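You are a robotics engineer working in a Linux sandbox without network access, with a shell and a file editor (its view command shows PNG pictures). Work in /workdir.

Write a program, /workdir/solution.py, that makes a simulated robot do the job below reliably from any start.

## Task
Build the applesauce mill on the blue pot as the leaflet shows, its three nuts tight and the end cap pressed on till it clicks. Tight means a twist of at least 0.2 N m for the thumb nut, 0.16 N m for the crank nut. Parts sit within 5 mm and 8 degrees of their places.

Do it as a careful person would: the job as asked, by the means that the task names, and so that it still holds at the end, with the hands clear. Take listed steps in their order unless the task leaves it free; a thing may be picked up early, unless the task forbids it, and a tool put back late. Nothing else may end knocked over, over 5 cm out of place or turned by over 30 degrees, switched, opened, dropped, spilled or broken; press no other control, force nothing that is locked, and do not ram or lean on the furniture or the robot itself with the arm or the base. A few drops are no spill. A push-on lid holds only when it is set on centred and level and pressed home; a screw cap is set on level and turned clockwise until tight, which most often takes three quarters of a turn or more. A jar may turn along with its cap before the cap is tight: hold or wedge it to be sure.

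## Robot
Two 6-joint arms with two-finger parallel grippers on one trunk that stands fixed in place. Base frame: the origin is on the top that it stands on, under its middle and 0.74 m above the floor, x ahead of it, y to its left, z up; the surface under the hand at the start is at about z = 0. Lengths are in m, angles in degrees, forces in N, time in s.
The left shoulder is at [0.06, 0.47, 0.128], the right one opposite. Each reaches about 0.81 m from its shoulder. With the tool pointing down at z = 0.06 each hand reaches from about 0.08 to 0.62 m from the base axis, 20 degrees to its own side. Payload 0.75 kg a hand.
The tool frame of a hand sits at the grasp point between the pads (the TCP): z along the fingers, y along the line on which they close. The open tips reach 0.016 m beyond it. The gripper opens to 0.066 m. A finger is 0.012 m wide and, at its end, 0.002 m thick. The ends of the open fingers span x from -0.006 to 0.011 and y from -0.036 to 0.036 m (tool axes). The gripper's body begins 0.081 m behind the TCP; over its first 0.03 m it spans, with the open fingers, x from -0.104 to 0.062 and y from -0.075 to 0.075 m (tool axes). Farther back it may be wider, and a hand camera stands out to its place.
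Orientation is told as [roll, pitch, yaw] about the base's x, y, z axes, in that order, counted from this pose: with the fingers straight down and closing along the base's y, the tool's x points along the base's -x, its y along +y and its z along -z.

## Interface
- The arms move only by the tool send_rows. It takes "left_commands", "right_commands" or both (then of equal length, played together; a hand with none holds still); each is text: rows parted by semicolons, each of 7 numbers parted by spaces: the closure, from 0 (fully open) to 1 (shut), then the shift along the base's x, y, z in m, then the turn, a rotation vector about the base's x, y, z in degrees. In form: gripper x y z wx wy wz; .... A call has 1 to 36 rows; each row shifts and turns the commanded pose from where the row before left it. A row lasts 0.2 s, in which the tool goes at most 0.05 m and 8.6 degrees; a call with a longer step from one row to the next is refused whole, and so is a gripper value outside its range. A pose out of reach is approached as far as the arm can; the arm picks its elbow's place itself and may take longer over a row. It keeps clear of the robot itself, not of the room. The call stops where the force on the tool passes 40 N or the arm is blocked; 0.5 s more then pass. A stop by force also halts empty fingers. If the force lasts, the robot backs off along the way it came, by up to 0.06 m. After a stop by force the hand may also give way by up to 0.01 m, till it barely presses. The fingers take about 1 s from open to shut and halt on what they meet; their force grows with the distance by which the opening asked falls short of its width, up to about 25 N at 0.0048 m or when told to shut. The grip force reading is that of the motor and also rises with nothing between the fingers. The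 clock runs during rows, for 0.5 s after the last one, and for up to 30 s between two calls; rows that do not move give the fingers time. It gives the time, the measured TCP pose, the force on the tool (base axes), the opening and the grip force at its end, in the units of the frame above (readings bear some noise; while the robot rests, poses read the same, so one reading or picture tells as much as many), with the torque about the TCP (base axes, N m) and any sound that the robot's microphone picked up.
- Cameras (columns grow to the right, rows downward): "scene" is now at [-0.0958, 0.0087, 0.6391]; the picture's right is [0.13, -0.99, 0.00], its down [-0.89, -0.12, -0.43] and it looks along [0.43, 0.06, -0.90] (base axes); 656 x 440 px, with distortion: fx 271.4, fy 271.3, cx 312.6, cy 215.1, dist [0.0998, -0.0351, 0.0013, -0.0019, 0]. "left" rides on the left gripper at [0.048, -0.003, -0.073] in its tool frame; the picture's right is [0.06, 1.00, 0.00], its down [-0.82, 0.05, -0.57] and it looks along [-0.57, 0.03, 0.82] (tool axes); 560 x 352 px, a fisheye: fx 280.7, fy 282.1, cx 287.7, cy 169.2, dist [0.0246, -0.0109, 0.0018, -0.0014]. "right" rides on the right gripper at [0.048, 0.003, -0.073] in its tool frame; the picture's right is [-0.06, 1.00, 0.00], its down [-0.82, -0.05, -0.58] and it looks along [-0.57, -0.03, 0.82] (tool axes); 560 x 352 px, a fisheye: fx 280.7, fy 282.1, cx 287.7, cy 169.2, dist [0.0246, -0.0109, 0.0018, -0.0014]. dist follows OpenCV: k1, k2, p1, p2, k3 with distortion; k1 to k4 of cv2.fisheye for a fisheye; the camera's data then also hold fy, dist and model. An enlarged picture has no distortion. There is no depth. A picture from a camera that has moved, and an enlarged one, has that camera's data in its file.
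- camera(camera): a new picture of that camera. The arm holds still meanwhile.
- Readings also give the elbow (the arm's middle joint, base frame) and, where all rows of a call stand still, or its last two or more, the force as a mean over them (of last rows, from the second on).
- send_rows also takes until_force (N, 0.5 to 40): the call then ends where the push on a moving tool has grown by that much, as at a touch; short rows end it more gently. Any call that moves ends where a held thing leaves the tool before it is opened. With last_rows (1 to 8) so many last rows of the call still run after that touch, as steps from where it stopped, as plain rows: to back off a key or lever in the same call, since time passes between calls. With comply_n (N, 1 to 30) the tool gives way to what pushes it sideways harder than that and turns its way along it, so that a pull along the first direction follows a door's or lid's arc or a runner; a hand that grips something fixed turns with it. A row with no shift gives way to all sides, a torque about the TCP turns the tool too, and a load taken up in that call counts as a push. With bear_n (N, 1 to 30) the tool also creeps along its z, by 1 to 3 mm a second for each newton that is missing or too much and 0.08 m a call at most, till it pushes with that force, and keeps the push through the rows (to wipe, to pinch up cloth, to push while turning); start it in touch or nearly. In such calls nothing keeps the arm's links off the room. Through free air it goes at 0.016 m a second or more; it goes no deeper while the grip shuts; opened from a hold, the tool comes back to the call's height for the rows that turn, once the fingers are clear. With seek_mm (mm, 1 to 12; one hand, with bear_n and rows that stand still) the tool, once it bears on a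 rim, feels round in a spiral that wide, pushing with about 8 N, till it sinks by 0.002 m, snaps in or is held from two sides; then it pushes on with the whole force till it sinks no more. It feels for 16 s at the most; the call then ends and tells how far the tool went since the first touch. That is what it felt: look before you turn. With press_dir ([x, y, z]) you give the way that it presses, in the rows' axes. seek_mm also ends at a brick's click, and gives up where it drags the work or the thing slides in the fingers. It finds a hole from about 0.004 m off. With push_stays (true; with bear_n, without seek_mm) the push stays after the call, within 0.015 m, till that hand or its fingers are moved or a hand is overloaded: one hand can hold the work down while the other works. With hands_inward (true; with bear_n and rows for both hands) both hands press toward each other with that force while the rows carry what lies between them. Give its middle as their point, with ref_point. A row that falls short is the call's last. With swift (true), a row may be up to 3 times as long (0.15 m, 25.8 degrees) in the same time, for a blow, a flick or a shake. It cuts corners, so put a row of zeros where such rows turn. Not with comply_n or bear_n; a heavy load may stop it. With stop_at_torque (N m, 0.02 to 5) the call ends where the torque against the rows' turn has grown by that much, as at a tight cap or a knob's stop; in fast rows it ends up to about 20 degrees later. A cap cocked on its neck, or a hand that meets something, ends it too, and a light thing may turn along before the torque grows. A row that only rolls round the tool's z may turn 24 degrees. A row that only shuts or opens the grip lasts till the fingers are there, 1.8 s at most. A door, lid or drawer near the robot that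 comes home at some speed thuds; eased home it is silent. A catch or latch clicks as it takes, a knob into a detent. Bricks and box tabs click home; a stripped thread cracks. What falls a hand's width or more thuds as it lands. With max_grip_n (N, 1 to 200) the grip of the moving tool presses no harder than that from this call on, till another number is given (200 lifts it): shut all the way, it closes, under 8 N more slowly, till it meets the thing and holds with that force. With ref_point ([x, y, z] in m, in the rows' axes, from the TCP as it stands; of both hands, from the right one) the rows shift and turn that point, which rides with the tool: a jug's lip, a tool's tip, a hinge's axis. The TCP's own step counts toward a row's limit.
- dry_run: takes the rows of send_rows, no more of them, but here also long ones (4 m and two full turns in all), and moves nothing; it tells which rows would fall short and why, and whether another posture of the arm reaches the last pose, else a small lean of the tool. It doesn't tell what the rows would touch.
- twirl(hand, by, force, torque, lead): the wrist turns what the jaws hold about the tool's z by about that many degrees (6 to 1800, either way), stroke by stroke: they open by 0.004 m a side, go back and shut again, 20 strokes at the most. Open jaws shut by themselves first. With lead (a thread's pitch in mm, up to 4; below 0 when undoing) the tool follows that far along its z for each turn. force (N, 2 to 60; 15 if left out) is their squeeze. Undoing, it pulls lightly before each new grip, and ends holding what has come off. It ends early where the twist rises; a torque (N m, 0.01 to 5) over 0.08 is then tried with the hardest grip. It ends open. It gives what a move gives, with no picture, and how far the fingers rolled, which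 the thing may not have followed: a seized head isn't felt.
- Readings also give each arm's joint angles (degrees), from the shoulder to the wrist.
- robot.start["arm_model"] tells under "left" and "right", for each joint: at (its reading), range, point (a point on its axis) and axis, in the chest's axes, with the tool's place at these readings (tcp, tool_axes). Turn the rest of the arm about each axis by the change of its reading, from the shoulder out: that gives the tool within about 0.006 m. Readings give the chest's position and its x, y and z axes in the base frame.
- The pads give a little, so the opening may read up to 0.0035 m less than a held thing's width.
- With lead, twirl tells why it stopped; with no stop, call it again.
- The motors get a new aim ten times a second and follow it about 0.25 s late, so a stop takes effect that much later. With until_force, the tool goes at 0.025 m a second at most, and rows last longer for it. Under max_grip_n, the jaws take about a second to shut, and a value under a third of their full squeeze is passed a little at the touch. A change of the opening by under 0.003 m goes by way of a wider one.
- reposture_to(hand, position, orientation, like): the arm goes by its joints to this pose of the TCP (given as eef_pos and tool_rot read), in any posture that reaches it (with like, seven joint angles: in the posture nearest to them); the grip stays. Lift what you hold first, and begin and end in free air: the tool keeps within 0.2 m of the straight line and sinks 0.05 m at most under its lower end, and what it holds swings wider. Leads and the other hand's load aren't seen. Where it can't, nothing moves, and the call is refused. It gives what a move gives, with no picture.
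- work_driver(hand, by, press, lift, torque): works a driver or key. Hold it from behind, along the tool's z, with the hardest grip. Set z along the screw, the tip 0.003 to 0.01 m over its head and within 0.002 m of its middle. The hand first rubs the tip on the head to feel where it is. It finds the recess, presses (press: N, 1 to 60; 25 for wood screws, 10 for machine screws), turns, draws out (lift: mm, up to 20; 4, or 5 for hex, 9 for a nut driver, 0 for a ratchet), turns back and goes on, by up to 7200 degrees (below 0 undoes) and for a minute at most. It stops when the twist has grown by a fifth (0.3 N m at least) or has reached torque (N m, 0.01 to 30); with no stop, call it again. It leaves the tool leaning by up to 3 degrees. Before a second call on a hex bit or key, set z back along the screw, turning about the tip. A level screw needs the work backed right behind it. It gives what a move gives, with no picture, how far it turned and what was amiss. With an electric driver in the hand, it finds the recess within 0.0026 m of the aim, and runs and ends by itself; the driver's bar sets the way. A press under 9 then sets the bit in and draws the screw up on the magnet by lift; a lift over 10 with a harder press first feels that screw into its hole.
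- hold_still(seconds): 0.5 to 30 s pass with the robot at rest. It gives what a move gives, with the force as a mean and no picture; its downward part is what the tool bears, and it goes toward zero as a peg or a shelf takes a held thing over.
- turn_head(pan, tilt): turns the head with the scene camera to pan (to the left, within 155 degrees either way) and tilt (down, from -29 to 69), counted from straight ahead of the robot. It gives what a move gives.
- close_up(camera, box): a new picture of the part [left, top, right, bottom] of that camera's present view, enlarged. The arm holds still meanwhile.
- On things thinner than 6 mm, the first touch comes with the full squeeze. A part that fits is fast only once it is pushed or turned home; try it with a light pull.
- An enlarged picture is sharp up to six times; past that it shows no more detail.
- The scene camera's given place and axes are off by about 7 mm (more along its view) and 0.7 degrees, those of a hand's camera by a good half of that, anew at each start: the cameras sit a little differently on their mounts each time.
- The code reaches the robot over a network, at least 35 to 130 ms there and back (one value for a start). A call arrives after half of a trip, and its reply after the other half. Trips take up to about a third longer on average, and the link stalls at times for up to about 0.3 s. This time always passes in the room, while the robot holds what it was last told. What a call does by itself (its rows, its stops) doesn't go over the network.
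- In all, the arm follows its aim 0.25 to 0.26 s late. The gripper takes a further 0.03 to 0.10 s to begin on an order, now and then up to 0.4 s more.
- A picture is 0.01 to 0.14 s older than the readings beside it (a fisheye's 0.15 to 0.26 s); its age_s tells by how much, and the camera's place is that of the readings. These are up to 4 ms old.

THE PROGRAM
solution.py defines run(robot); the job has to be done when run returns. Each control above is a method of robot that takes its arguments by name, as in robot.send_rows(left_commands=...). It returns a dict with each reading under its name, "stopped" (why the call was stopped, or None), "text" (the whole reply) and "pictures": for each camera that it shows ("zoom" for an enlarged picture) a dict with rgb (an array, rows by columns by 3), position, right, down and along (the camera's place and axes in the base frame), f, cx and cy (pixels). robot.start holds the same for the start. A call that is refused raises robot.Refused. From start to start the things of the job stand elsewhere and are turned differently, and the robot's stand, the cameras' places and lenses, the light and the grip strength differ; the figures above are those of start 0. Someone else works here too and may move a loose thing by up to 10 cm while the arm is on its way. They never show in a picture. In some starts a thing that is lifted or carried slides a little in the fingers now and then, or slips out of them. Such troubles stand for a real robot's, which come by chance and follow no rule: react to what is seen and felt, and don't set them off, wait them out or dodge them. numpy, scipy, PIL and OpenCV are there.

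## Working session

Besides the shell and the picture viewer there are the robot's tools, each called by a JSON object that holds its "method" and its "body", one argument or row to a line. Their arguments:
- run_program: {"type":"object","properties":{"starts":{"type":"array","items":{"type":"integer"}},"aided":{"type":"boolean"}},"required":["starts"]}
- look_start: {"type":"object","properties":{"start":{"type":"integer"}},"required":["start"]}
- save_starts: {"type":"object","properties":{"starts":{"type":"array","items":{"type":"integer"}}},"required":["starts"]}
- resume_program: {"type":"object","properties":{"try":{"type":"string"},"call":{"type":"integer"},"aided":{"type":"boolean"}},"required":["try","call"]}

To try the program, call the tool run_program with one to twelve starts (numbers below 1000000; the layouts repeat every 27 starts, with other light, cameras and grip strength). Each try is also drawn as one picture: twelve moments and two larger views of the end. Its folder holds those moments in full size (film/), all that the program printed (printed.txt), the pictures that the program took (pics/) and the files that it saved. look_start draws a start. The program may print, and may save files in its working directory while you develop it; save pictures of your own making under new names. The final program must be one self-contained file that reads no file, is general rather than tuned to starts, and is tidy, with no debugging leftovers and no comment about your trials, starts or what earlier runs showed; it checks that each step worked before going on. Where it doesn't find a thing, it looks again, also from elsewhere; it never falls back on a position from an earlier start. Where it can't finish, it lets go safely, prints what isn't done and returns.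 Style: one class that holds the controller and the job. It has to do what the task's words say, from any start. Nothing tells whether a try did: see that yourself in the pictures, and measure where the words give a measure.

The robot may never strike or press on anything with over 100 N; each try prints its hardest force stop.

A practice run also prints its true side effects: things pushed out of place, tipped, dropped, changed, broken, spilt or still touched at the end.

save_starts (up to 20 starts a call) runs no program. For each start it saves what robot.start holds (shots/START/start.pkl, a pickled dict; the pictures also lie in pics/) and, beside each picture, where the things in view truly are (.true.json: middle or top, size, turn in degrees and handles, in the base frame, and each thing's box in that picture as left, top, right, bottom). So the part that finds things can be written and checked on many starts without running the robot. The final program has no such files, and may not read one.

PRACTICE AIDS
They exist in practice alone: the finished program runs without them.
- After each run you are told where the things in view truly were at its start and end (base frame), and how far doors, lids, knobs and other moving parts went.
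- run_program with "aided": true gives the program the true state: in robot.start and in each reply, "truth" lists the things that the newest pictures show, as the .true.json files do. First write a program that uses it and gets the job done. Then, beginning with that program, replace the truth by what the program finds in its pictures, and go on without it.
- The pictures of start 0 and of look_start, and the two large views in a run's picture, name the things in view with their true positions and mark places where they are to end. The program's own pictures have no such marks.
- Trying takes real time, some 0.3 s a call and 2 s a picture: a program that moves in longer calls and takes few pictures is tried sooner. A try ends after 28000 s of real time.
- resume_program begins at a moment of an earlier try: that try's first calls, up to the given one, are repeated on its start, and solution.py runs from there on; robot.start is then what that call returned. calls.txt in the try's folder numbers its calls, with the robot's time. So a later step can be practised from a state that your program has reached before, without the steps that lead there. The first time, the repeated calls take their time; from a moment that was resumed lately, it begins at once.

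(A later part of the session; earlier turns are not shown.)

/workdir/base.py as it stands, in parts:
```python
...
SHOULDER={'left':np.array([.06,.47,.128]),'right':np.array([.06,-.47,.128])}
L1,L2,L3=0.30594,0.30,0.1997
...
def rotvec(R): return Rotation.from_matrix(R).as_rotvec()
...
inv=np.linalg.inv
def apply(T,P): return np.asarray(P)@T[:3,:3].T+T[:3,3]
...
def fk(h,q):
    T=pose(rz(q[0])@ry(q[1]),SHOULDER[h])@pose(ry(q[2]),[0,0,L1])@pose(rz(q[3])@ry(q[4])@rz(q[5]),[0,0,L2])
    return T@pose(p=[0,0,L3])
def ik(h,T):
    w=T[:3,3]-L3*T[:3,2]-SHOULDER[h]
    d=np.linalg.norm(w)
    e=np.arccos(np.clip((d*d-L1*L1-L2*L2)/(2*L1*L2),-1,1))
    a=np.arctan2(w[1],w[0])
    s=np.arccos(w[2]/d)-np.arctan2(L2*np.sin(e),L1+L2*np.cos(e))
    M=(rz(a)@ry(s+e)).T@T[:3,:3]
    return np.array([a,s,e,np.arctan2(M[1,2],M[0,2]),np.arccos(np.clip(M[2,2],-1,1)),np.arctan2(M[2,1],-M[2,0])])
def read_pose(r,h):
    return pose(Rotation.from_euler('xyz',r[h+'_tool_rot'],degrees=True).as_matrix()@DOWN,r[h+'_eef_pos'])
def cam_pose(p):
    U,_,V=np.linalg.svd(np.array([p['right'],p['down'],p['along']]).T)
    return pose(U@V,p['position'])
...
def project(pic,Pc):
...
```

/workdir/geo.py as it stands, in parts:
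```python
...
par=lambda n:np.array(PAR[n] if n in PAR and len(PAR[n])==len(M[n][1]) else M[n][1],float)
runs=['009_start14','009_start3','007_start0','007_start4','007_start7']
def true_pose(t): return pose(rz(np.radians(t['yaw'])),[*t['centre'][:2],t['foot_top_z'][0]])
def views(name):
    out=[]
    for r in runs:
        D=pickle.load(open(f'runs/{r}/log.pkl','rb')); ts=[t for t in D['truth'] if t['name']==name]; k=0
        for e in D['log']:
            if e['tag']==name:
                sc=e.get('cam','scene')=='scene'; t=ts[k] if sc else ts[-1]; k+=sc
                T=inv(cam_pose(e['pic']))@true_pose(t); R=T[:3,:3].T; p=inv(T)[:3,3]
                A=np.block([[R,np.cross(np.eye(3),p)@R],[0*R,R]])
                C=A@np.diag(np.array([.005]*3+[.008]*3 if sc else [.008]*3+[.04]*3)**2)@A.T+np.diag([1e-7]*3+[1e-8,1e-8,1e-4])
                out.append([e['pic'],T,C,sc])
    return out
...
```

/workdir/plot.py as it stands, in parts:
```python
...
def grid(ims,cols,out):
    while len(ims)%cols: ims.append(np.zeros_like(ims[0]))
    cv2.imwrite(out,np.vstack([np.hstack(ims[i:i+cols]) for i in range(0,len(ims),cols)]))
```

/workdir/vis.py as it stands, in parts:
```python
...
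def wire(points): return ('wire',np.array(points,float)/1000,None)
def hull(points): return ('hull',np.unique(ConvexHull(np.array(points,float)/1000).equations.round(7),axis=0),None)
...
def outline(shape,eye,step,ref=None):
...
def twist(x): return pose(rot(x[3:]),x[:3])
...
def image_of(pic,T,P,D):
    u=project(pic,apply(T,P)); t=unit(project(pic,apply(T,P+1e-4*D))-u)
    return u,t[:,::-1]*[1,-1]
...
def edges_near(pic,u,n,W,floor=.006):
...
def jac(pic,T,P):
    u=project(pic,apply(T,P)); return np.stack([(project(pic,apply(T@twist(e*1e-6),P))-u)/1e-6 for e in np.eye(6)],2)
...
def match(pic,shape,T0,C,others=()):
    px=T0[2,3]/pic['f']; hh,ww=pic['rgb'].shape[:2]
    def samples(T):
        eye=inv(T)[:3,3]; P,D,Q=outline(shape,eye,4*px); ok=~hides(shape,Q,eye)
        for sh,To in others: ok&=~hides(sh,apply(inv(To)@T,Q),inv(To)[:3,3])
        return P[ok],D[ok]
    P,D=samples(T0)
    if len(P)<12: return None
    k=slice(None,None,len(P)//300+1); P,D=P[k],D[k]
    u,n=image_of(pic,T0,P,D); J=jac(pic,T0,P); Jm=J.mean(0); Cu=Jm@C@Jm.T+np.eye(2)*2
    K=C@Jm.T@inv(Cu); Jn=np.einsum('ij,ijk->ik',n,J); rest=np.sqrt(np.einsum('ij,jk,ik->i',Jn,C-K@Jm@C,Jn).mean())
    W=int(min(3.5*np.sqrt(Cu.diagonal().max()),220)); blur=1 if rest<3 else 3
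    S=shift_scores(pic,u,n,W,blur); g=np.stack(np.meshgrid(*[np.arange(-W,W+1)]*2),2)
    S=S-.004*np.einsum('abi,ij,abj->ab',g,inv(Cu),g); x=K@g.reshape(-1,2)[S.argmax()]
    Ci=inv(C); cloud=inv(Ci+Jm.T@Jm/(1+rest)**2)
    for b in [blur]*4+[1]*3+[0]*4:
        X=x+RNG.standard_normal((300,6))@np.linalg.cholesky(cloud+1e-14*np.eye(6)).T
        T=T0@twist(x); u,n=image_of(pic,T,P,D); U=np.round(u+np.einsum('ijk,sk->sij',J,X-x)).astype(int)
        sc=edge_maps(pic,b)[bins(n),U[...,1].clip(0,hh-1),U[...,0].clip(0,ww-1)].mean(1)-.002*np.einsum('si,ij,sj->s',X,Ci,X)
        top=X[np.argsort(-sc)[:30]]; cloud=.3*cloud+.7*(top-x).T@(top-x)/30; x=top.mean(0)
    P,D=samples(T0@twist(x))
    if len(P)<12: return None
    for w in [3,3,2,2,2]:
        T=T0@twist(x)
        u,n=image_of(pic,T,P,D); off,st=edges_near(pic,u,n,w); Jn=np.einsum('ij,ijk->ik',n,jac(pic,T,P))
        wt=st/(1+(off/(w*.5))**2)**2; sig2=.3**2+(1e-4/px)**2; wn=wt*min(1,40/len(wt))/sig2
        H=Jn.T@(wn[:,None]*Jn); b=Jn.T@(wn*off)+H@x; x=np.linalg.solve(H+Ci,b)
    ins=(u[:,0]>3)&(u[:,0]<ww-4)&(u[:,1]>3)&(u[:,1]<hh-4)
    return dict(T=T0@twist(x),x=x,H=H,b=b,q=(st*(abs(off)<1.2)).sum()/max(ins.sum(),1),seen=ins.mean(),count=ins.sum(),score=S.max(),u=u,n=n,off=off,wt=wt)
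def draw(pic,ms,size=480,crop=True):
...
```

View /workdir/v/a.jpg

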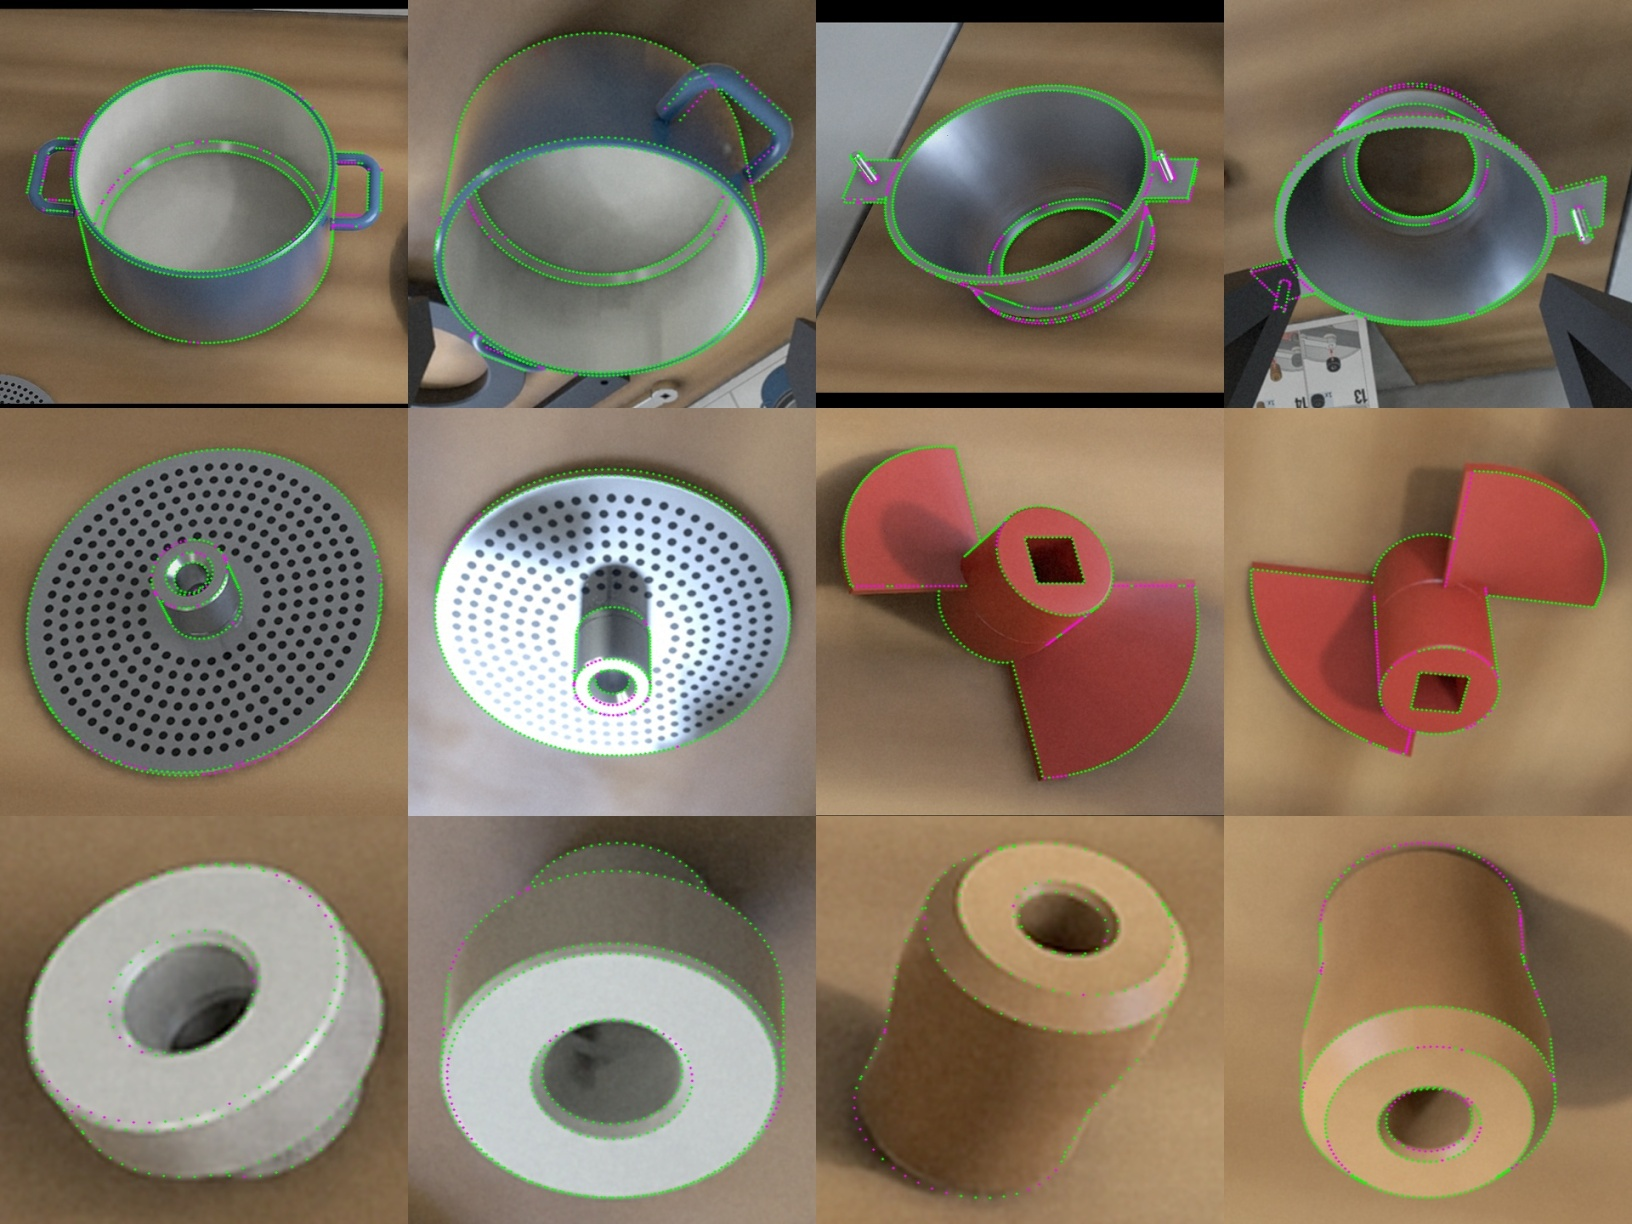

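```bash
cd /workdir; cat > armerr.py <<'E'
from geo import *
def finger(s,o): return hull([(x,s*(o/2+y),z) for x,y,z in [(-4,-1,18),(9,-1,18),(-4,3,18),(9,3,18),(-22,1,-38),(24,1,-38),(-22,26,-30),(24,26,-30),(-22,3,-85),(22,3,-85),(-22,35,-85),(22,35,-85)]])
def adj(T):
    R=T[:3,:3]; return np.block([[R,np.cross(np.eye(3),T[:3,3])@R],[0*R,R]])
out={}; ims=[]
for s in sys.argv[1:]:
    D=pickle.load(open(f'runs/007_start{s}/log.pkl','rb')); SH={n:M[n][0](*par(n)) for n in M}
    things=sorted([t for t in D['truth'] if t['name'] in M],key=lambda t:-t['size'][1])
    for e in D['log']:
        if e['tag'] not in SHOULDER: continue
        h=e['tag']; pic=e['pic']; cam=cam_pose(pic); mount=inv(read_pose(e['r'],h))@cam
        A=adj(inv(mount)); C=A@np.diag(np.array([.008]*3+[.04]*3)**2)@A.T; used=[]
        for t in things:
            if t['name'] in('spring','mill bowl'): continue
            T=inv(cam)@true_pose(t)
            if T[2,3]<.06 or np.linalg.norm(T[:3,3])>.65: continue
            u=project(pic,T[None,:3,3])[0]
            if not(15<u[0]<545 and 10<u[1]<340): continue
            A=-adj(inv(T)); N=np.diag([1e-7,1e-7,4e-8,1e-8,1e-8,3e-5])
            oth=[([finger(1,66),finger(-1,66)],inv(mount))]+[(SH[o['name']],inv(cam)@true_pose(o)) for o in things[:3] if o is not t]
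            m=match(pic,SH[t['name']],T,A@C@A.T+N,oth)
            if m is None or m['q']<.6 or m['count']<(12 if used else 60): continue
            G=inv(np.eye(6)+m['H']@N); C=inv(inv(C)+A.T@G@m['H']@A); cam=cam@twist(C@A.T@G@m['b']); used.append(m)
        sd=np.sqrt(C.diagonal())
        if len(used)>=3: out.setdefault((s,h),[]).append(dict(cam=cam,C=C,given=cam_pose(pic),read=read_pose(e['r'],h),cmd=e['cmd'][h],n=len(used)))
        if used and len(ims)<8: ims.append(draw(pic,used,crop=False)[85:395])
        e['pic']=None
pickle.dump(out,open('armerr%s.pkl'%sys.argv[1],'wb')); grid(ims,4,'v/a.jpg')
print({k:len(v) for k,v in out.items()})
E
export OMP_NUM_THREADS=1; time (python3 armerr.py 0 3 & python3 armerr.py 4 7; wait)
cat > armfit.py <<'E'
from vis import *
from scipy.optimize import least_squares
np.set_printoptions(precision=2,suppress=True,linewidth=200)
D={**pickle.load(open('armerr0.pkl','rb')),**pickle.load(open('armerr4.pkl','rb'))}
def log(T): return np.r_[T[:3,3],rotvec(T[:3,:3])]
def grav(h,q):
    def pe(q):
        T=fk(h,q); e=L1*np.cos(q[1]); w=e+L2*np.cos(q[1]+q[2])
        return .8*e*.6+.75*(e+w)/2+.85*(w+.09*T[2,2])
    return np.array([-(pe(q+1e-5*v)-pe(q))/1e-5*9.8 for v in np.eye(6)])
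for (s,h),L in D.items():
    mounts=[inv(e['read'])@e['given'] for e in L]; m0=mounts[0]@twist(np.mean([log(inv(mounts[0])@m) for m in mounts],0))
    Q=[ik(h,e['given']@inv(m0)) for e in L]; G=[grav(h,q) for q in Q]
    dq=np.sign(np.diff([Q[0]]+Q,axis=0))
    def res(p): return np.array([log(inv(fk(h,q+np.radians(p[:6]+np.r_[0,p[12:16],0]*g+np.r_[0,0,0,p[16:18],0]*np.tanh(g/.03)+d*p[18:24]))@twist(p[6:12]*[.001,.001,.001,.0175,.0175,.0175]))@e['cam']@inv(m0)) for q,g,d,e in zip(Q,G,dq,L)])*[1000,1000,1000,57.3,57.3,57.3]
    print(s,h,'raw mean',res(np.zeros(24)).mean(0),'sd',res(np.zeros(24)).std(0))
    for use in (12,16,24):
        sig=np.r_[[3]*6,[4]*3,[.4]*3,[3]*4,[1]*2,[1]*6]; sig[use:]=1e-4
        f=least_squares(lambda p:np.r_[(res(p)/[1,1,1,.2,.2,.2]).ravel(),p/sig],np.zeros(24),loss='cauchy',f_scale=2)
        print('  ',use,np.median(abs(res(f.x)),0)*1.48,f.x[:use] if use>12 else '')
E
python3 armfit.py
```

```text
{('4', 'left'): 26, ('4', 'right'): 26, ('7', 'left'): 25, ('7', 'right'): 26}
{('0', 'left'): 26, ('0', 'right'): 26, ('3', 'left'): 25, ('3', 'right'): 26}
0 left raw mean [-5.49 -2.4  -2.64 -0.23  0.32  2.01] sd [1.51 1.27 0.87 1.15 1.54 0.49]
   12 [0.79 0.62 0.93 0.12 0.17 0.09] 
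   16 [0.64 0.53 0.81 0.11 0.16 0.09] [-0.95  0.34  1.21  2.07 -0.1   1.16 -5.37 -3.09 -3.4   0.24 -0.23  0.02 -0.04 -0.35 -0.17  0.15]
   24 [0.58 0.49 0.85 0.14 0.16 0.08] [-0.96  0.24  1.08  2.07 -0.13  1.16 -5.31 -3.1  -3.48  0.24 -0.22  0.02 -0.01 -0.31 -0.46  0.19  0.02 -0.02 -0.02 -0.07 -0.03 -0.03 -0.02 -0.01]
0 right raw mean [ 2.09  1.14 -6.92  0.62  0.04 -0.55] sd [1.93 2.03 1.14 0.84 1.02 0.29]
   12 [0.84 1.   0.84 0.22 0.14 0.11] 
   16 [0.74 1.12 0.65 0.21 0.12 0.09] [ 0.83 -0.67  1.08 -0.84 -0.73  0.25  3.09  1.29 -4.75  0.06 -0.01  0.    0.07 -0.32  1.22  0.65]
   24 [0.76 1.21 0.8  0.19 0.13 0.12] [ 0.82 -0.63  0.57 -0.84 -0.7   0.24  3.04  1.25 -4.57  0.06 -0.    0.    0.05 -0.18  1.17  0.57 -0.01 -0.01  0.04  0.04 -0.02 -0.02 -0.04  0.03]
3 left raw mean [-4.54  4.98  1.11 -0.44  0.67 -1.2 ] sd [2.64 1.84 0.91 0.5  0.48 0.15]
   12 [0.89 0.8  1.17 0.14 0.11 0.07] 
   16 [0.9  0.67 0.87 0.16 0.13 0.08] [ 0.28  0.35  0.85  0.54 -0.08 -0.87 -5.4   3.71 -1.67 -0.32  0.34 -0.01 -0.04 -0.13 -0.41 -0.22]
   24 [0.89 0.79 0.75 0.18 0.11 0.06] [ 0.29  0.33  1.04  0.55 -0.06 -0.87 -5.37  3.59 -1.58 -0.31  0.34 -0.01 -0.03 -0.2  -0.57 -0.23  0.02  0.01 -0.02  0.02  0.06 -0.01  0.01  0.01]
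3 right raw mean [  7.51  -0.17 -13.74   0.54  -0.47   0.42] sd [3.04 3.94 1.3  0.84 0.57 0.1 ]
   12 [0.91 0.67 1.01 0.16 0.18 0.08] 
   16 [1.   0.74 1.   0.14 0.17 0.08] [  0.54   0.16   1.08   0.13  -0.92   0.96  10.42   0.94 -12.72   0.07  -0.1    0.02  -0.    -0.42   0.32   0.44]
   24 [0.91 0.58 0.9  0.14 0.15 0.08] [  0.54   0.18   1.53   0.12  -0.91   0.97  10.48   0.95 -12.67   0.06  -0.1    0.02  -0.    -0.55   0.64   0.13  -0.08   0.02   0.02   0.04   0.07  -0.01  -0.02   0.06]
4 left raw mean [ 0.3   0.17 -3.43  0.1   0.41  1.23] sd [4.07 3.63 1.36 0.88 0.74 0.06]
   12 [1.28 1.17 0.72 0.16 0.2  0.06] 
   16 [1.34 1.12 0.56 0.14 0.19 0.07] [ 0.8   0.32 -1.22 -0.06  1.58  1.97 -2.19  0.48 -1.46 -0.26  0.08  0.03 -0.04  0.19 -0.34  0.06]
   24 [1.23 1.17 0.69 0.14 0.18 0.08] [ 0.8   0.38 -1.23 -0.07  1.6   1.97 -2.05  0.44 -1.46 -0.27  0.08  0.03 -0.05  0.19 -0.7   0.    0.05 -0.   -0.06  0.04  0.01  0.   -0.02 -0.05]
4 right raw mean [ 0.29 -1.9  -5.03 -0.   -0.13  2.96] sd [1.25 1.27 0.75 0.32 0.28 0.11]
   12 [0.67 0.48 0.93 0.22 0.12 0.08] 
   16 [0.77 0.47 0.96 0.15 0.13 0.06] [ 0.03 -0.06  0.83  0.36 -0.02  2.98  0.73 -2.01 -4.42  0.07 -0.01  0.04  0.02 -0.28  0.5   0.34]
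   24 [0.78 0.64 0.83 0.16 0.12 0.06] [ 0.02 -0.12  0.78  0.37 -0.04  2.98  0.72 -2.02 -4.51  0.07  0.    0.04  0.04 -0.26  0.73  0.87 -0.04 -0.08  0.02 -0.04 -0.    0.01  0.01  0.02]
7 left raw mean [-2.36  1.1   3.   -0.84  0.36 -1.93] sd [2.19 2.34 1.21 0.9  1.16 0.42]
   12 [0.6  1.14 0.62 0.16 0.13 0.08] 
   16 [0.6  1.04 0.55 0.17 0.15 0.08] [-0.69  0.13  0.98  1.67 -0.26 -2.51 -2.84 -0.85  1.65 -0.15 -0.06 -0.04 -0.01 -0.24 -0.19  0.17]
   24 [0.72 1.03 0.62 0.18 0.12 0.1 ] [-0.7   0.18  0.96  1.69 -0.26 -2.52 -2.81 -0.84  1.64 -0.15 -0.07 -0.04 -0.02 -0.24 -0.15 -0.11 -0.03  0.05 -0.01  0.04  0.02 -0.02  0.03  0.  ]
7 right raw mean [ 3.17 -2.12 -4.94 -0.01  0.01 -0.61] sd [2.73 1.73 1.06 1.21 0.83 0.14]
   12 [1.78 1.29 1.24 0.19 0.16 0.12] 
   16 [1.44 1.12 0.95 0.12 0.15 0.14] [-0.25  1.05 -2.34 -0.57  1.27 -0.93  2.57 -1.28 -5.62  0.17 -0.48 -0.02 -0.05  0.46 -1.25 -0.58]
   24 [1.32 1.08 0.76 0.11 0.16 0.09] [-0.23  1.1  -2.31 -0.59  1.23 -0.91  2.59 -1.37 -5.84  0.16 -0.49 -0.02 -0.06  0.46 -1.35 -0.35  0.01 -0.03 -0.07  0.06  0.03 -0.02  0.02  0.  ]
real	0m21.580s
user	0m39.707s
sys	0m1.023s
```

```bash
cd /workdir
python3 - <<'E'
from base import *; from plot import grid
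ims=[]
for r in ('009_start3',):
    L=[e for e in pickle.load(open(f'runs/{r}/log.pkl','rb'))['log'] if e['tag']=='fingers']
    for e in L[1::2]:
        im=e['pic']['rgb'][...,::-1]; im=((im/255)**.5*255).astype(np.uint8).copy(); print(e['cam'],e['r'][e['cam']+'_opening'],e['pic']['f'],e['pic']['cx'],e['pic']['cy'])
        for k in range(0,560,50): cv2.putText(im,str(k),(k,10),0,.35,(255,255,255)); cv2.putText(im,str(k),(0,k+3),0,.35,(255,255,255))
        ims.append(im)
grid(ims,3,'v/a.jpg')
E
```

```text
right 0.066 557.8 278.9 354.3
right 0.0259 557.8 278.9 354.3
right 0.0 557.8 278.9 354.3
```

View /workdir/v/a.jpg

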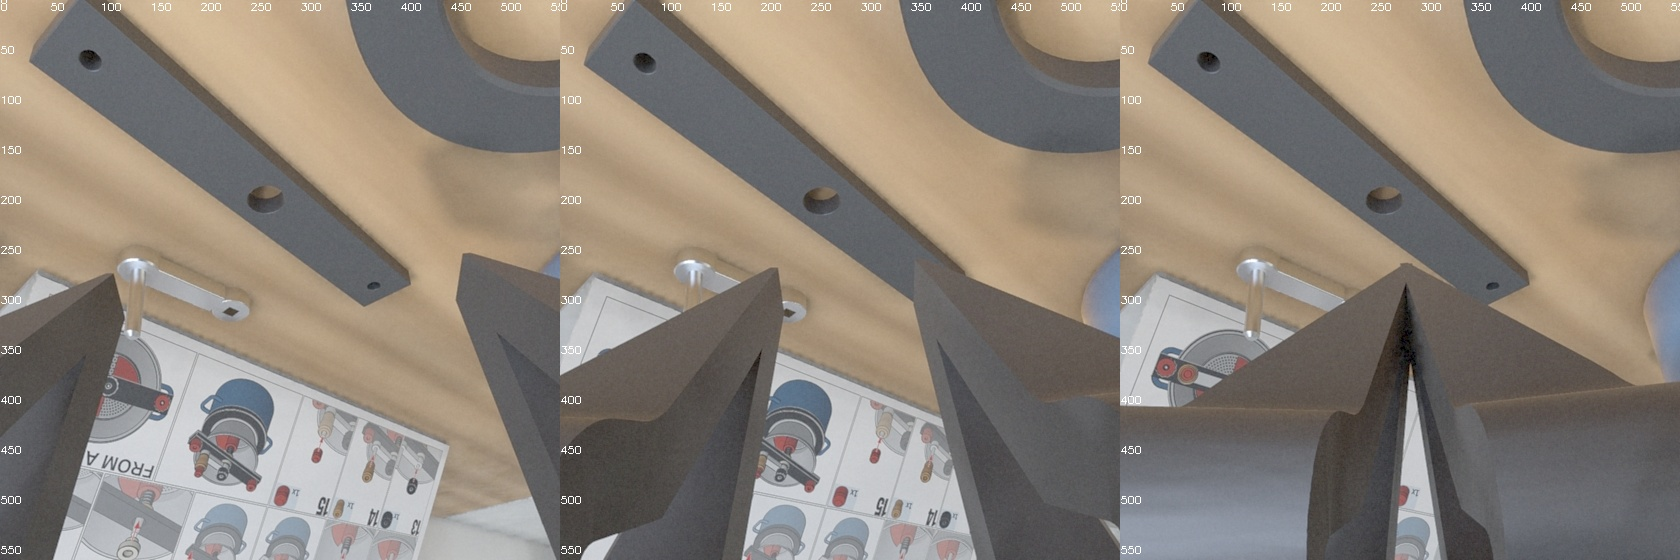

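```bash
cd /workdir; cat > fing.py <<'E'
from vis import *; from plot import grid
np.set_printoptions(precision=2,suppress=True,linewidth=200)
def f(o,ax,ay,bx,by,cy,dx,tz,ex,ey,tz2):
    return [wire([(x,s*(o/2+y),z) for x,y,z in [(ax,ay,-25),(bx,by,tz),(bx,cy,tz),(dx,cy,tz2),(ex,ey,-35)]]) for s in (1,-1)]
def adj(T):
    R=T[:3,:3]; return np.block([[R,np.cross(np.eye(3),T[:3,3])@R],[0*R,R]])
G=[]
for r in ('009_start3','009_start14'):
    L=[e for e in pickle.load(open(f'runs/{r}/log.pkl','rb'))['log'] if e['tag']=='fingers']
    for h in SHOULDER:
        l=[e for e in L if e['cam']==h][:2]
        G.append([inv(cam_pose(l[0]['pic']))@read_pose(l[0]['r'],h),[(e['pic'],e['r'][h+'_opening']*1000) for e in l]])
for s in range(40):
    r=pickle.load(open(f'shots/{s}/start.pkl','rb'))
    for h in SHOULDER: G.append([inv(cam_pose(r['pictures'][h]))@read_pose(r,h),[(r['pictures'][h],66)]])
p=np.array([17,20,6,1.5,0,-6,16,-18,2,16.])
X=[None]*len(G)
for it,w in enumerate([12,12,8,8,6,4,3,3,3,3,2,2,2,2,2]):
    A=np.eye(len(p))*.05; B=np.zeros(len(p)); E=[]
    for gi,(T0,V) in enumerate(G if it>7 else G[:4]):
        a=adj(inv(T0)); C=a@np.diag([.004**2]*3+[.006**2]*3)@a.T
        if X[gi] is None:
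            m=match(V[0][0],f(V[0][1],*p),T0,C); X[gi]=m['x']
            for k in list(V[0][0]):
                if k=='thin' or isinstance(k,tuple): del V[0][0][k]
        T=T0@twist(X[gi]); Js,os_,ws=[],[],[]
        for pic,o in V:
            sh=f(o,*p); P,D,_=outline(sh,None,.3/pic['f']); u,n=image_of(pic,T,P,D); off,st=edges_near(pic,u,n,w); ws.append(st/(1+(off/w/.5)**2)**2*3); os_.append(off)
            Jp=np.stack([((project(pic,apply(T,outline(f(o,*(p+.01*e)),None,.3/pic['f'],sh)[0]))-u)*n).sum(1)/.01 for e in np.eye(len(p))],1)
            Js.append(np.c_[Jp,np.einsum('ij,ijk->ik',n,jac(pic,T,P))])
        J,off,wt=np.vstack(Js),np.hstack(os_),np.hstack(ws); Jp,Jx=J[:,:-6],J[:,-6:]
        Hx=inv(Jx.T@(wt[:,None]*Jx)+inv(C)); Y=Jp.T@(wt[:,None]*Jx); bx=Jx.T@(wt*off)-inv(C)@X[gi]
        A+=Jp.T@(wt[:,None]*Jp)-Y@Hx@Y.T; B+=Jp.T@(wt*off)-Y@Hx@bx; E.append((Hx,Y,bx,np.median(abs(off))))
    dp=np.linalg.solve(A,B); p+=dp
    for gi,(Hx,Y,bx,_) in enumerate(E): X[gi]=X[gi]+Hx@(bx-Y.T@dp)
    if it in(7,14): print(p,np.array([e[3] for e in E[:8]]))
X=np.array(X)*[1000,1000,1000,57,57,57]; print(X[:4],X[4::2].mean(0),X[5::2].mean(0),X.std(0)); print(X[[4,5,10,11,12,13,18,19]])
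E
python3 fing.py
```

```text
[ 20.94  14.83   6.01   1.28  -0.12  -3.91  24.06 -19.45   3.33  23.01] [0.69 0.81 0.63 0.69]
[ 18.96  13.63   7.68   1.51  -0.02  -2.29  19.16 -17.02   2.99  19.14] [0.31 0.74 0.31 0.45 0.17 0.11 0.09 0.38]
[[ 0.21  1.19 11.36 -0.73 -2.    0.36]
 [-5.6   2.03 -0.26 -0.14 -2.81  0.32]
 [-3.7  -3.09  4.06  0.24 -1.67 -0.03]
 [ 3.58  1.23  8.66 -0.13 -0.31 -0.2 ]] [ 0.31 -0.37 -1.18  0.04  0.07  0.08] [-0.19 -0.54  0.55  0.15  0.1  -0.05] [3.1  2.91 4.24 0.33 0.54 0.45]
[[ 5.57  2.39  0.58 -0.49  0.24  0.12]
 [-3.36  0.46  1.58  0.06 -0.01 -0.17]
 [ 5.61 -2.95 -2.72  0.44  0.06  0.3 ]
 [-9.77 -0.43  8.84 -0.02 -0.06 -0.1 ]
 [ 2.22  1.19 -0.67  0.24  0.05  0.2 ]
 [-1.16  2.57 -1.04 -0.2   0.14 -0.02]
 [ 3.05  0.7  -5.56  0.09  0.33  0.16]
 [-0.71  1.04  0.86 -0.05  0.52 -0.16]]
```

```bash
cd /workdir; sed -i 's/^p=np.array.*/p=np.array([19.7,14.5,7.6,1.5,0,-2.4,16,-16.2,2.9,16.])/; s/A=np.eye(len(p))\*.05;/A=np.diag([.05]*6+[1e7]+[.05]*3);/; s/\[12,12,8,8,6,4,3,3,3,3,2,2,2,2,2\]/[4,4,4,3,3,3,2,2,2,2,2,2,2,2,2]/; s/^X=\[None\]/for g in G: g[0]=g[0]@pose(p=[0,0,.003])\nX=[None]/' fing.py; python3 fing.py; python3 - <<'E'
from base import *
np.set_printoptions(precision=2,suppress=True,linewidth=200)
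for h in SHOULDER:
    v=[]
    for s in range(40):
        r=pickle.load(open(f'shots/{s}/start.pkl','rb')); m=inv(read_pose(r,h))@cam_pose(r['pictures'][h]); v.append(np.r_[m[:3,3]*1000,np.degrees(rotvec(m[:3,:3]))])
    print(h,np.mean(v,0),np.std(v,0),np.median(v,0)); print(np.array(v)[:,2])
E
```

```text
[ 13.22  30.     7.45   0.95  -0.07  -2.63  16.   -20.65   4.8   16.27] [0.3  0.5  0.26 0.29]
[ 16.46  19.83   8.4    1.58  -0.08  -1.57  16.   -20.1    5.08  16.03] [0.15 0.46 0.13 0.19 0.07 0.07 0.06 0.07]
[[ 5.12 -3.11 -2.98  0.4  -0.46  0.22]
 [-6.5   2.36 -2.21 -0.21 -0.15  0.65]
 [-4.48 -3.05  3.74  0.37 -0.99  0.03]
 [ 0.71  1.16 -5.86 -0.27 -0.01 -0.39]] [ 0.13 -0.13 -2.32  0.21 -0.01  0.15] [-0.05 -0.47 -2.7  -0.08  0.02 -0.14] [3.34 2.82 3.65 0.29 0.27 0.44]
[[ 5.09  2.58  0.34 -0.11  0.2   0.23]
 [-4.01  0.37  1.7  -0.13 -0.09 -0.21]
 [ 5.16 -3.   -2.7   0.44 -0.24  0.22]
 [-6.9   2.95 -1.32  0.56  0.18  1.86]
 [ 1.69  1.27 -0.65  0.52 -0.04  0.17]
 [-1.76  2.58 -1.01 -0.2   0.03 -0.02]
 [ 2.54  0.78 -5.61  0.33  0.06  0.15]
 [-1.34  0.98  0.94 -0.2   0.44 -0.17]]
left [ 47.74  -2.82 -72.42 -28.07 -26.45  83.64] [0.26 0.24 0.2  0.07 0.06 0.06] [ 47.78  -2.83 -72.45 -28.06 -26.45  83.64]
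[-72.3  -72.46 -72.18 -72.39 -72.59 -72.47 -72.65 -72.68 -72.15 -72.49 -72.42 -72.39 -71.89 -72.69 -72.27 -72.71 -72.36 -72.37 -72.28 -72.31 -72.5  -72.24 -72.37 -72.19 -72.44 -72.51 -72.7  -72.69
 -72.47 -72.77 -72.1  -72.48 -72.67 -72.09 -72.51 -72.58 -72.28 -72.5  -72.28 -72.47]
right [ 47.59   2.62 -72.65 -26.87 -28.54  90.2 ] [0.97 0.88 0.77 0.07 0.06 0.06] [ 47.57   2.32 -72.75 -26.87 -28.54  90.2 ]
[-72.73 -73.09 -72.43 -67.99 -73.11 -72.73 -72.72 -72.7  -72.68 -73.31 -72.75 -72.99 -72.72 -72.8  -72.59 -72.58 -72.61 -73.23 -72.5  -72.39 -72.75 -72.49 -72.8  -72.81 -72.5  -72.79 -72.92 -72.62
 -72.9  -72.82 -72.82 -72.82 -72.92 -72.9  -72.8  -72.71 -72.85 -72.61 -72.44 -73.08]
```

```bash
cd /workdir; sed -i 's/^for g in G: g\[0\]=.*/G[1][0]=G[1][0]@pose(p=[-.009,0,.009]); G[11][0]=G[11][0]@pose(p=[-.009,0,.009])\nfor g in G: g[0]=g[0]@pose(p=[0,0,.001])/; s/^p=np.array.*/p=np.array([18,17,8,1.5,0,-2,16,-18,4,16.])/; s/\[4,4,4,3,3,3,2,2,2,2,2,2,2,2,2\]/[6,6,5,5,4,4,3,3,3,3,3,2,2,2,2]/' fing.py; python3 fing.py
```

```text
[ 16.5   20.49   8.46   1.49  -0.08  -1.61  16.   -19.86   5.12  16.1 ] [0.14 0.22 0.15 0.27]
[ 16.62  19.95   8.58   1.58  -0.08  -1.39  16.   -19.99   5.12  16.04] [0.13 0.22 0.14 0.25 0.07 0.07 0.07 0.06]
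[[ 4.93 -3.11 -0.97  0.41 -0.45  0.22]
 [-1.11 -0.45  1.73 -0.18  0.05 -0.13]
 [-4.67 -3.05  5.74  0.37 -0.97  0.03]
 [ 0.52  1.16 -3.86 -0.26  0.03 -0.38]] [-0.05 -0.13 -0.32  0.21 -0.01  0.15] [ 0.04 -0.46 -1.1  -0.08  0.03 -0.15] [3.23 2.72 3.83 0.28 0.26 0.31]
[[ 4.91  2.58  2.33 -0.1   0.2   0.24]
 [-4.19  0.37  3.69 -0.13 -0.09 -0.22]
 [ 4.98 -3.   -0.69  0.44 -0.25  0.22]
 [-1.69 -0.48  1.93 -0.15  0.14 -0.12]
 [ 1.51  1.27  1.36  0.52 -0.04  0.18]
 [-1.94  2.57  0.98 -0.2   0.03 -0.02]
 [ 2.36  0.78 -3.61  0.33  0.05  0.15]
 [-1.53  0.98  2.94 -0.2   0.44 -0.18]]
```

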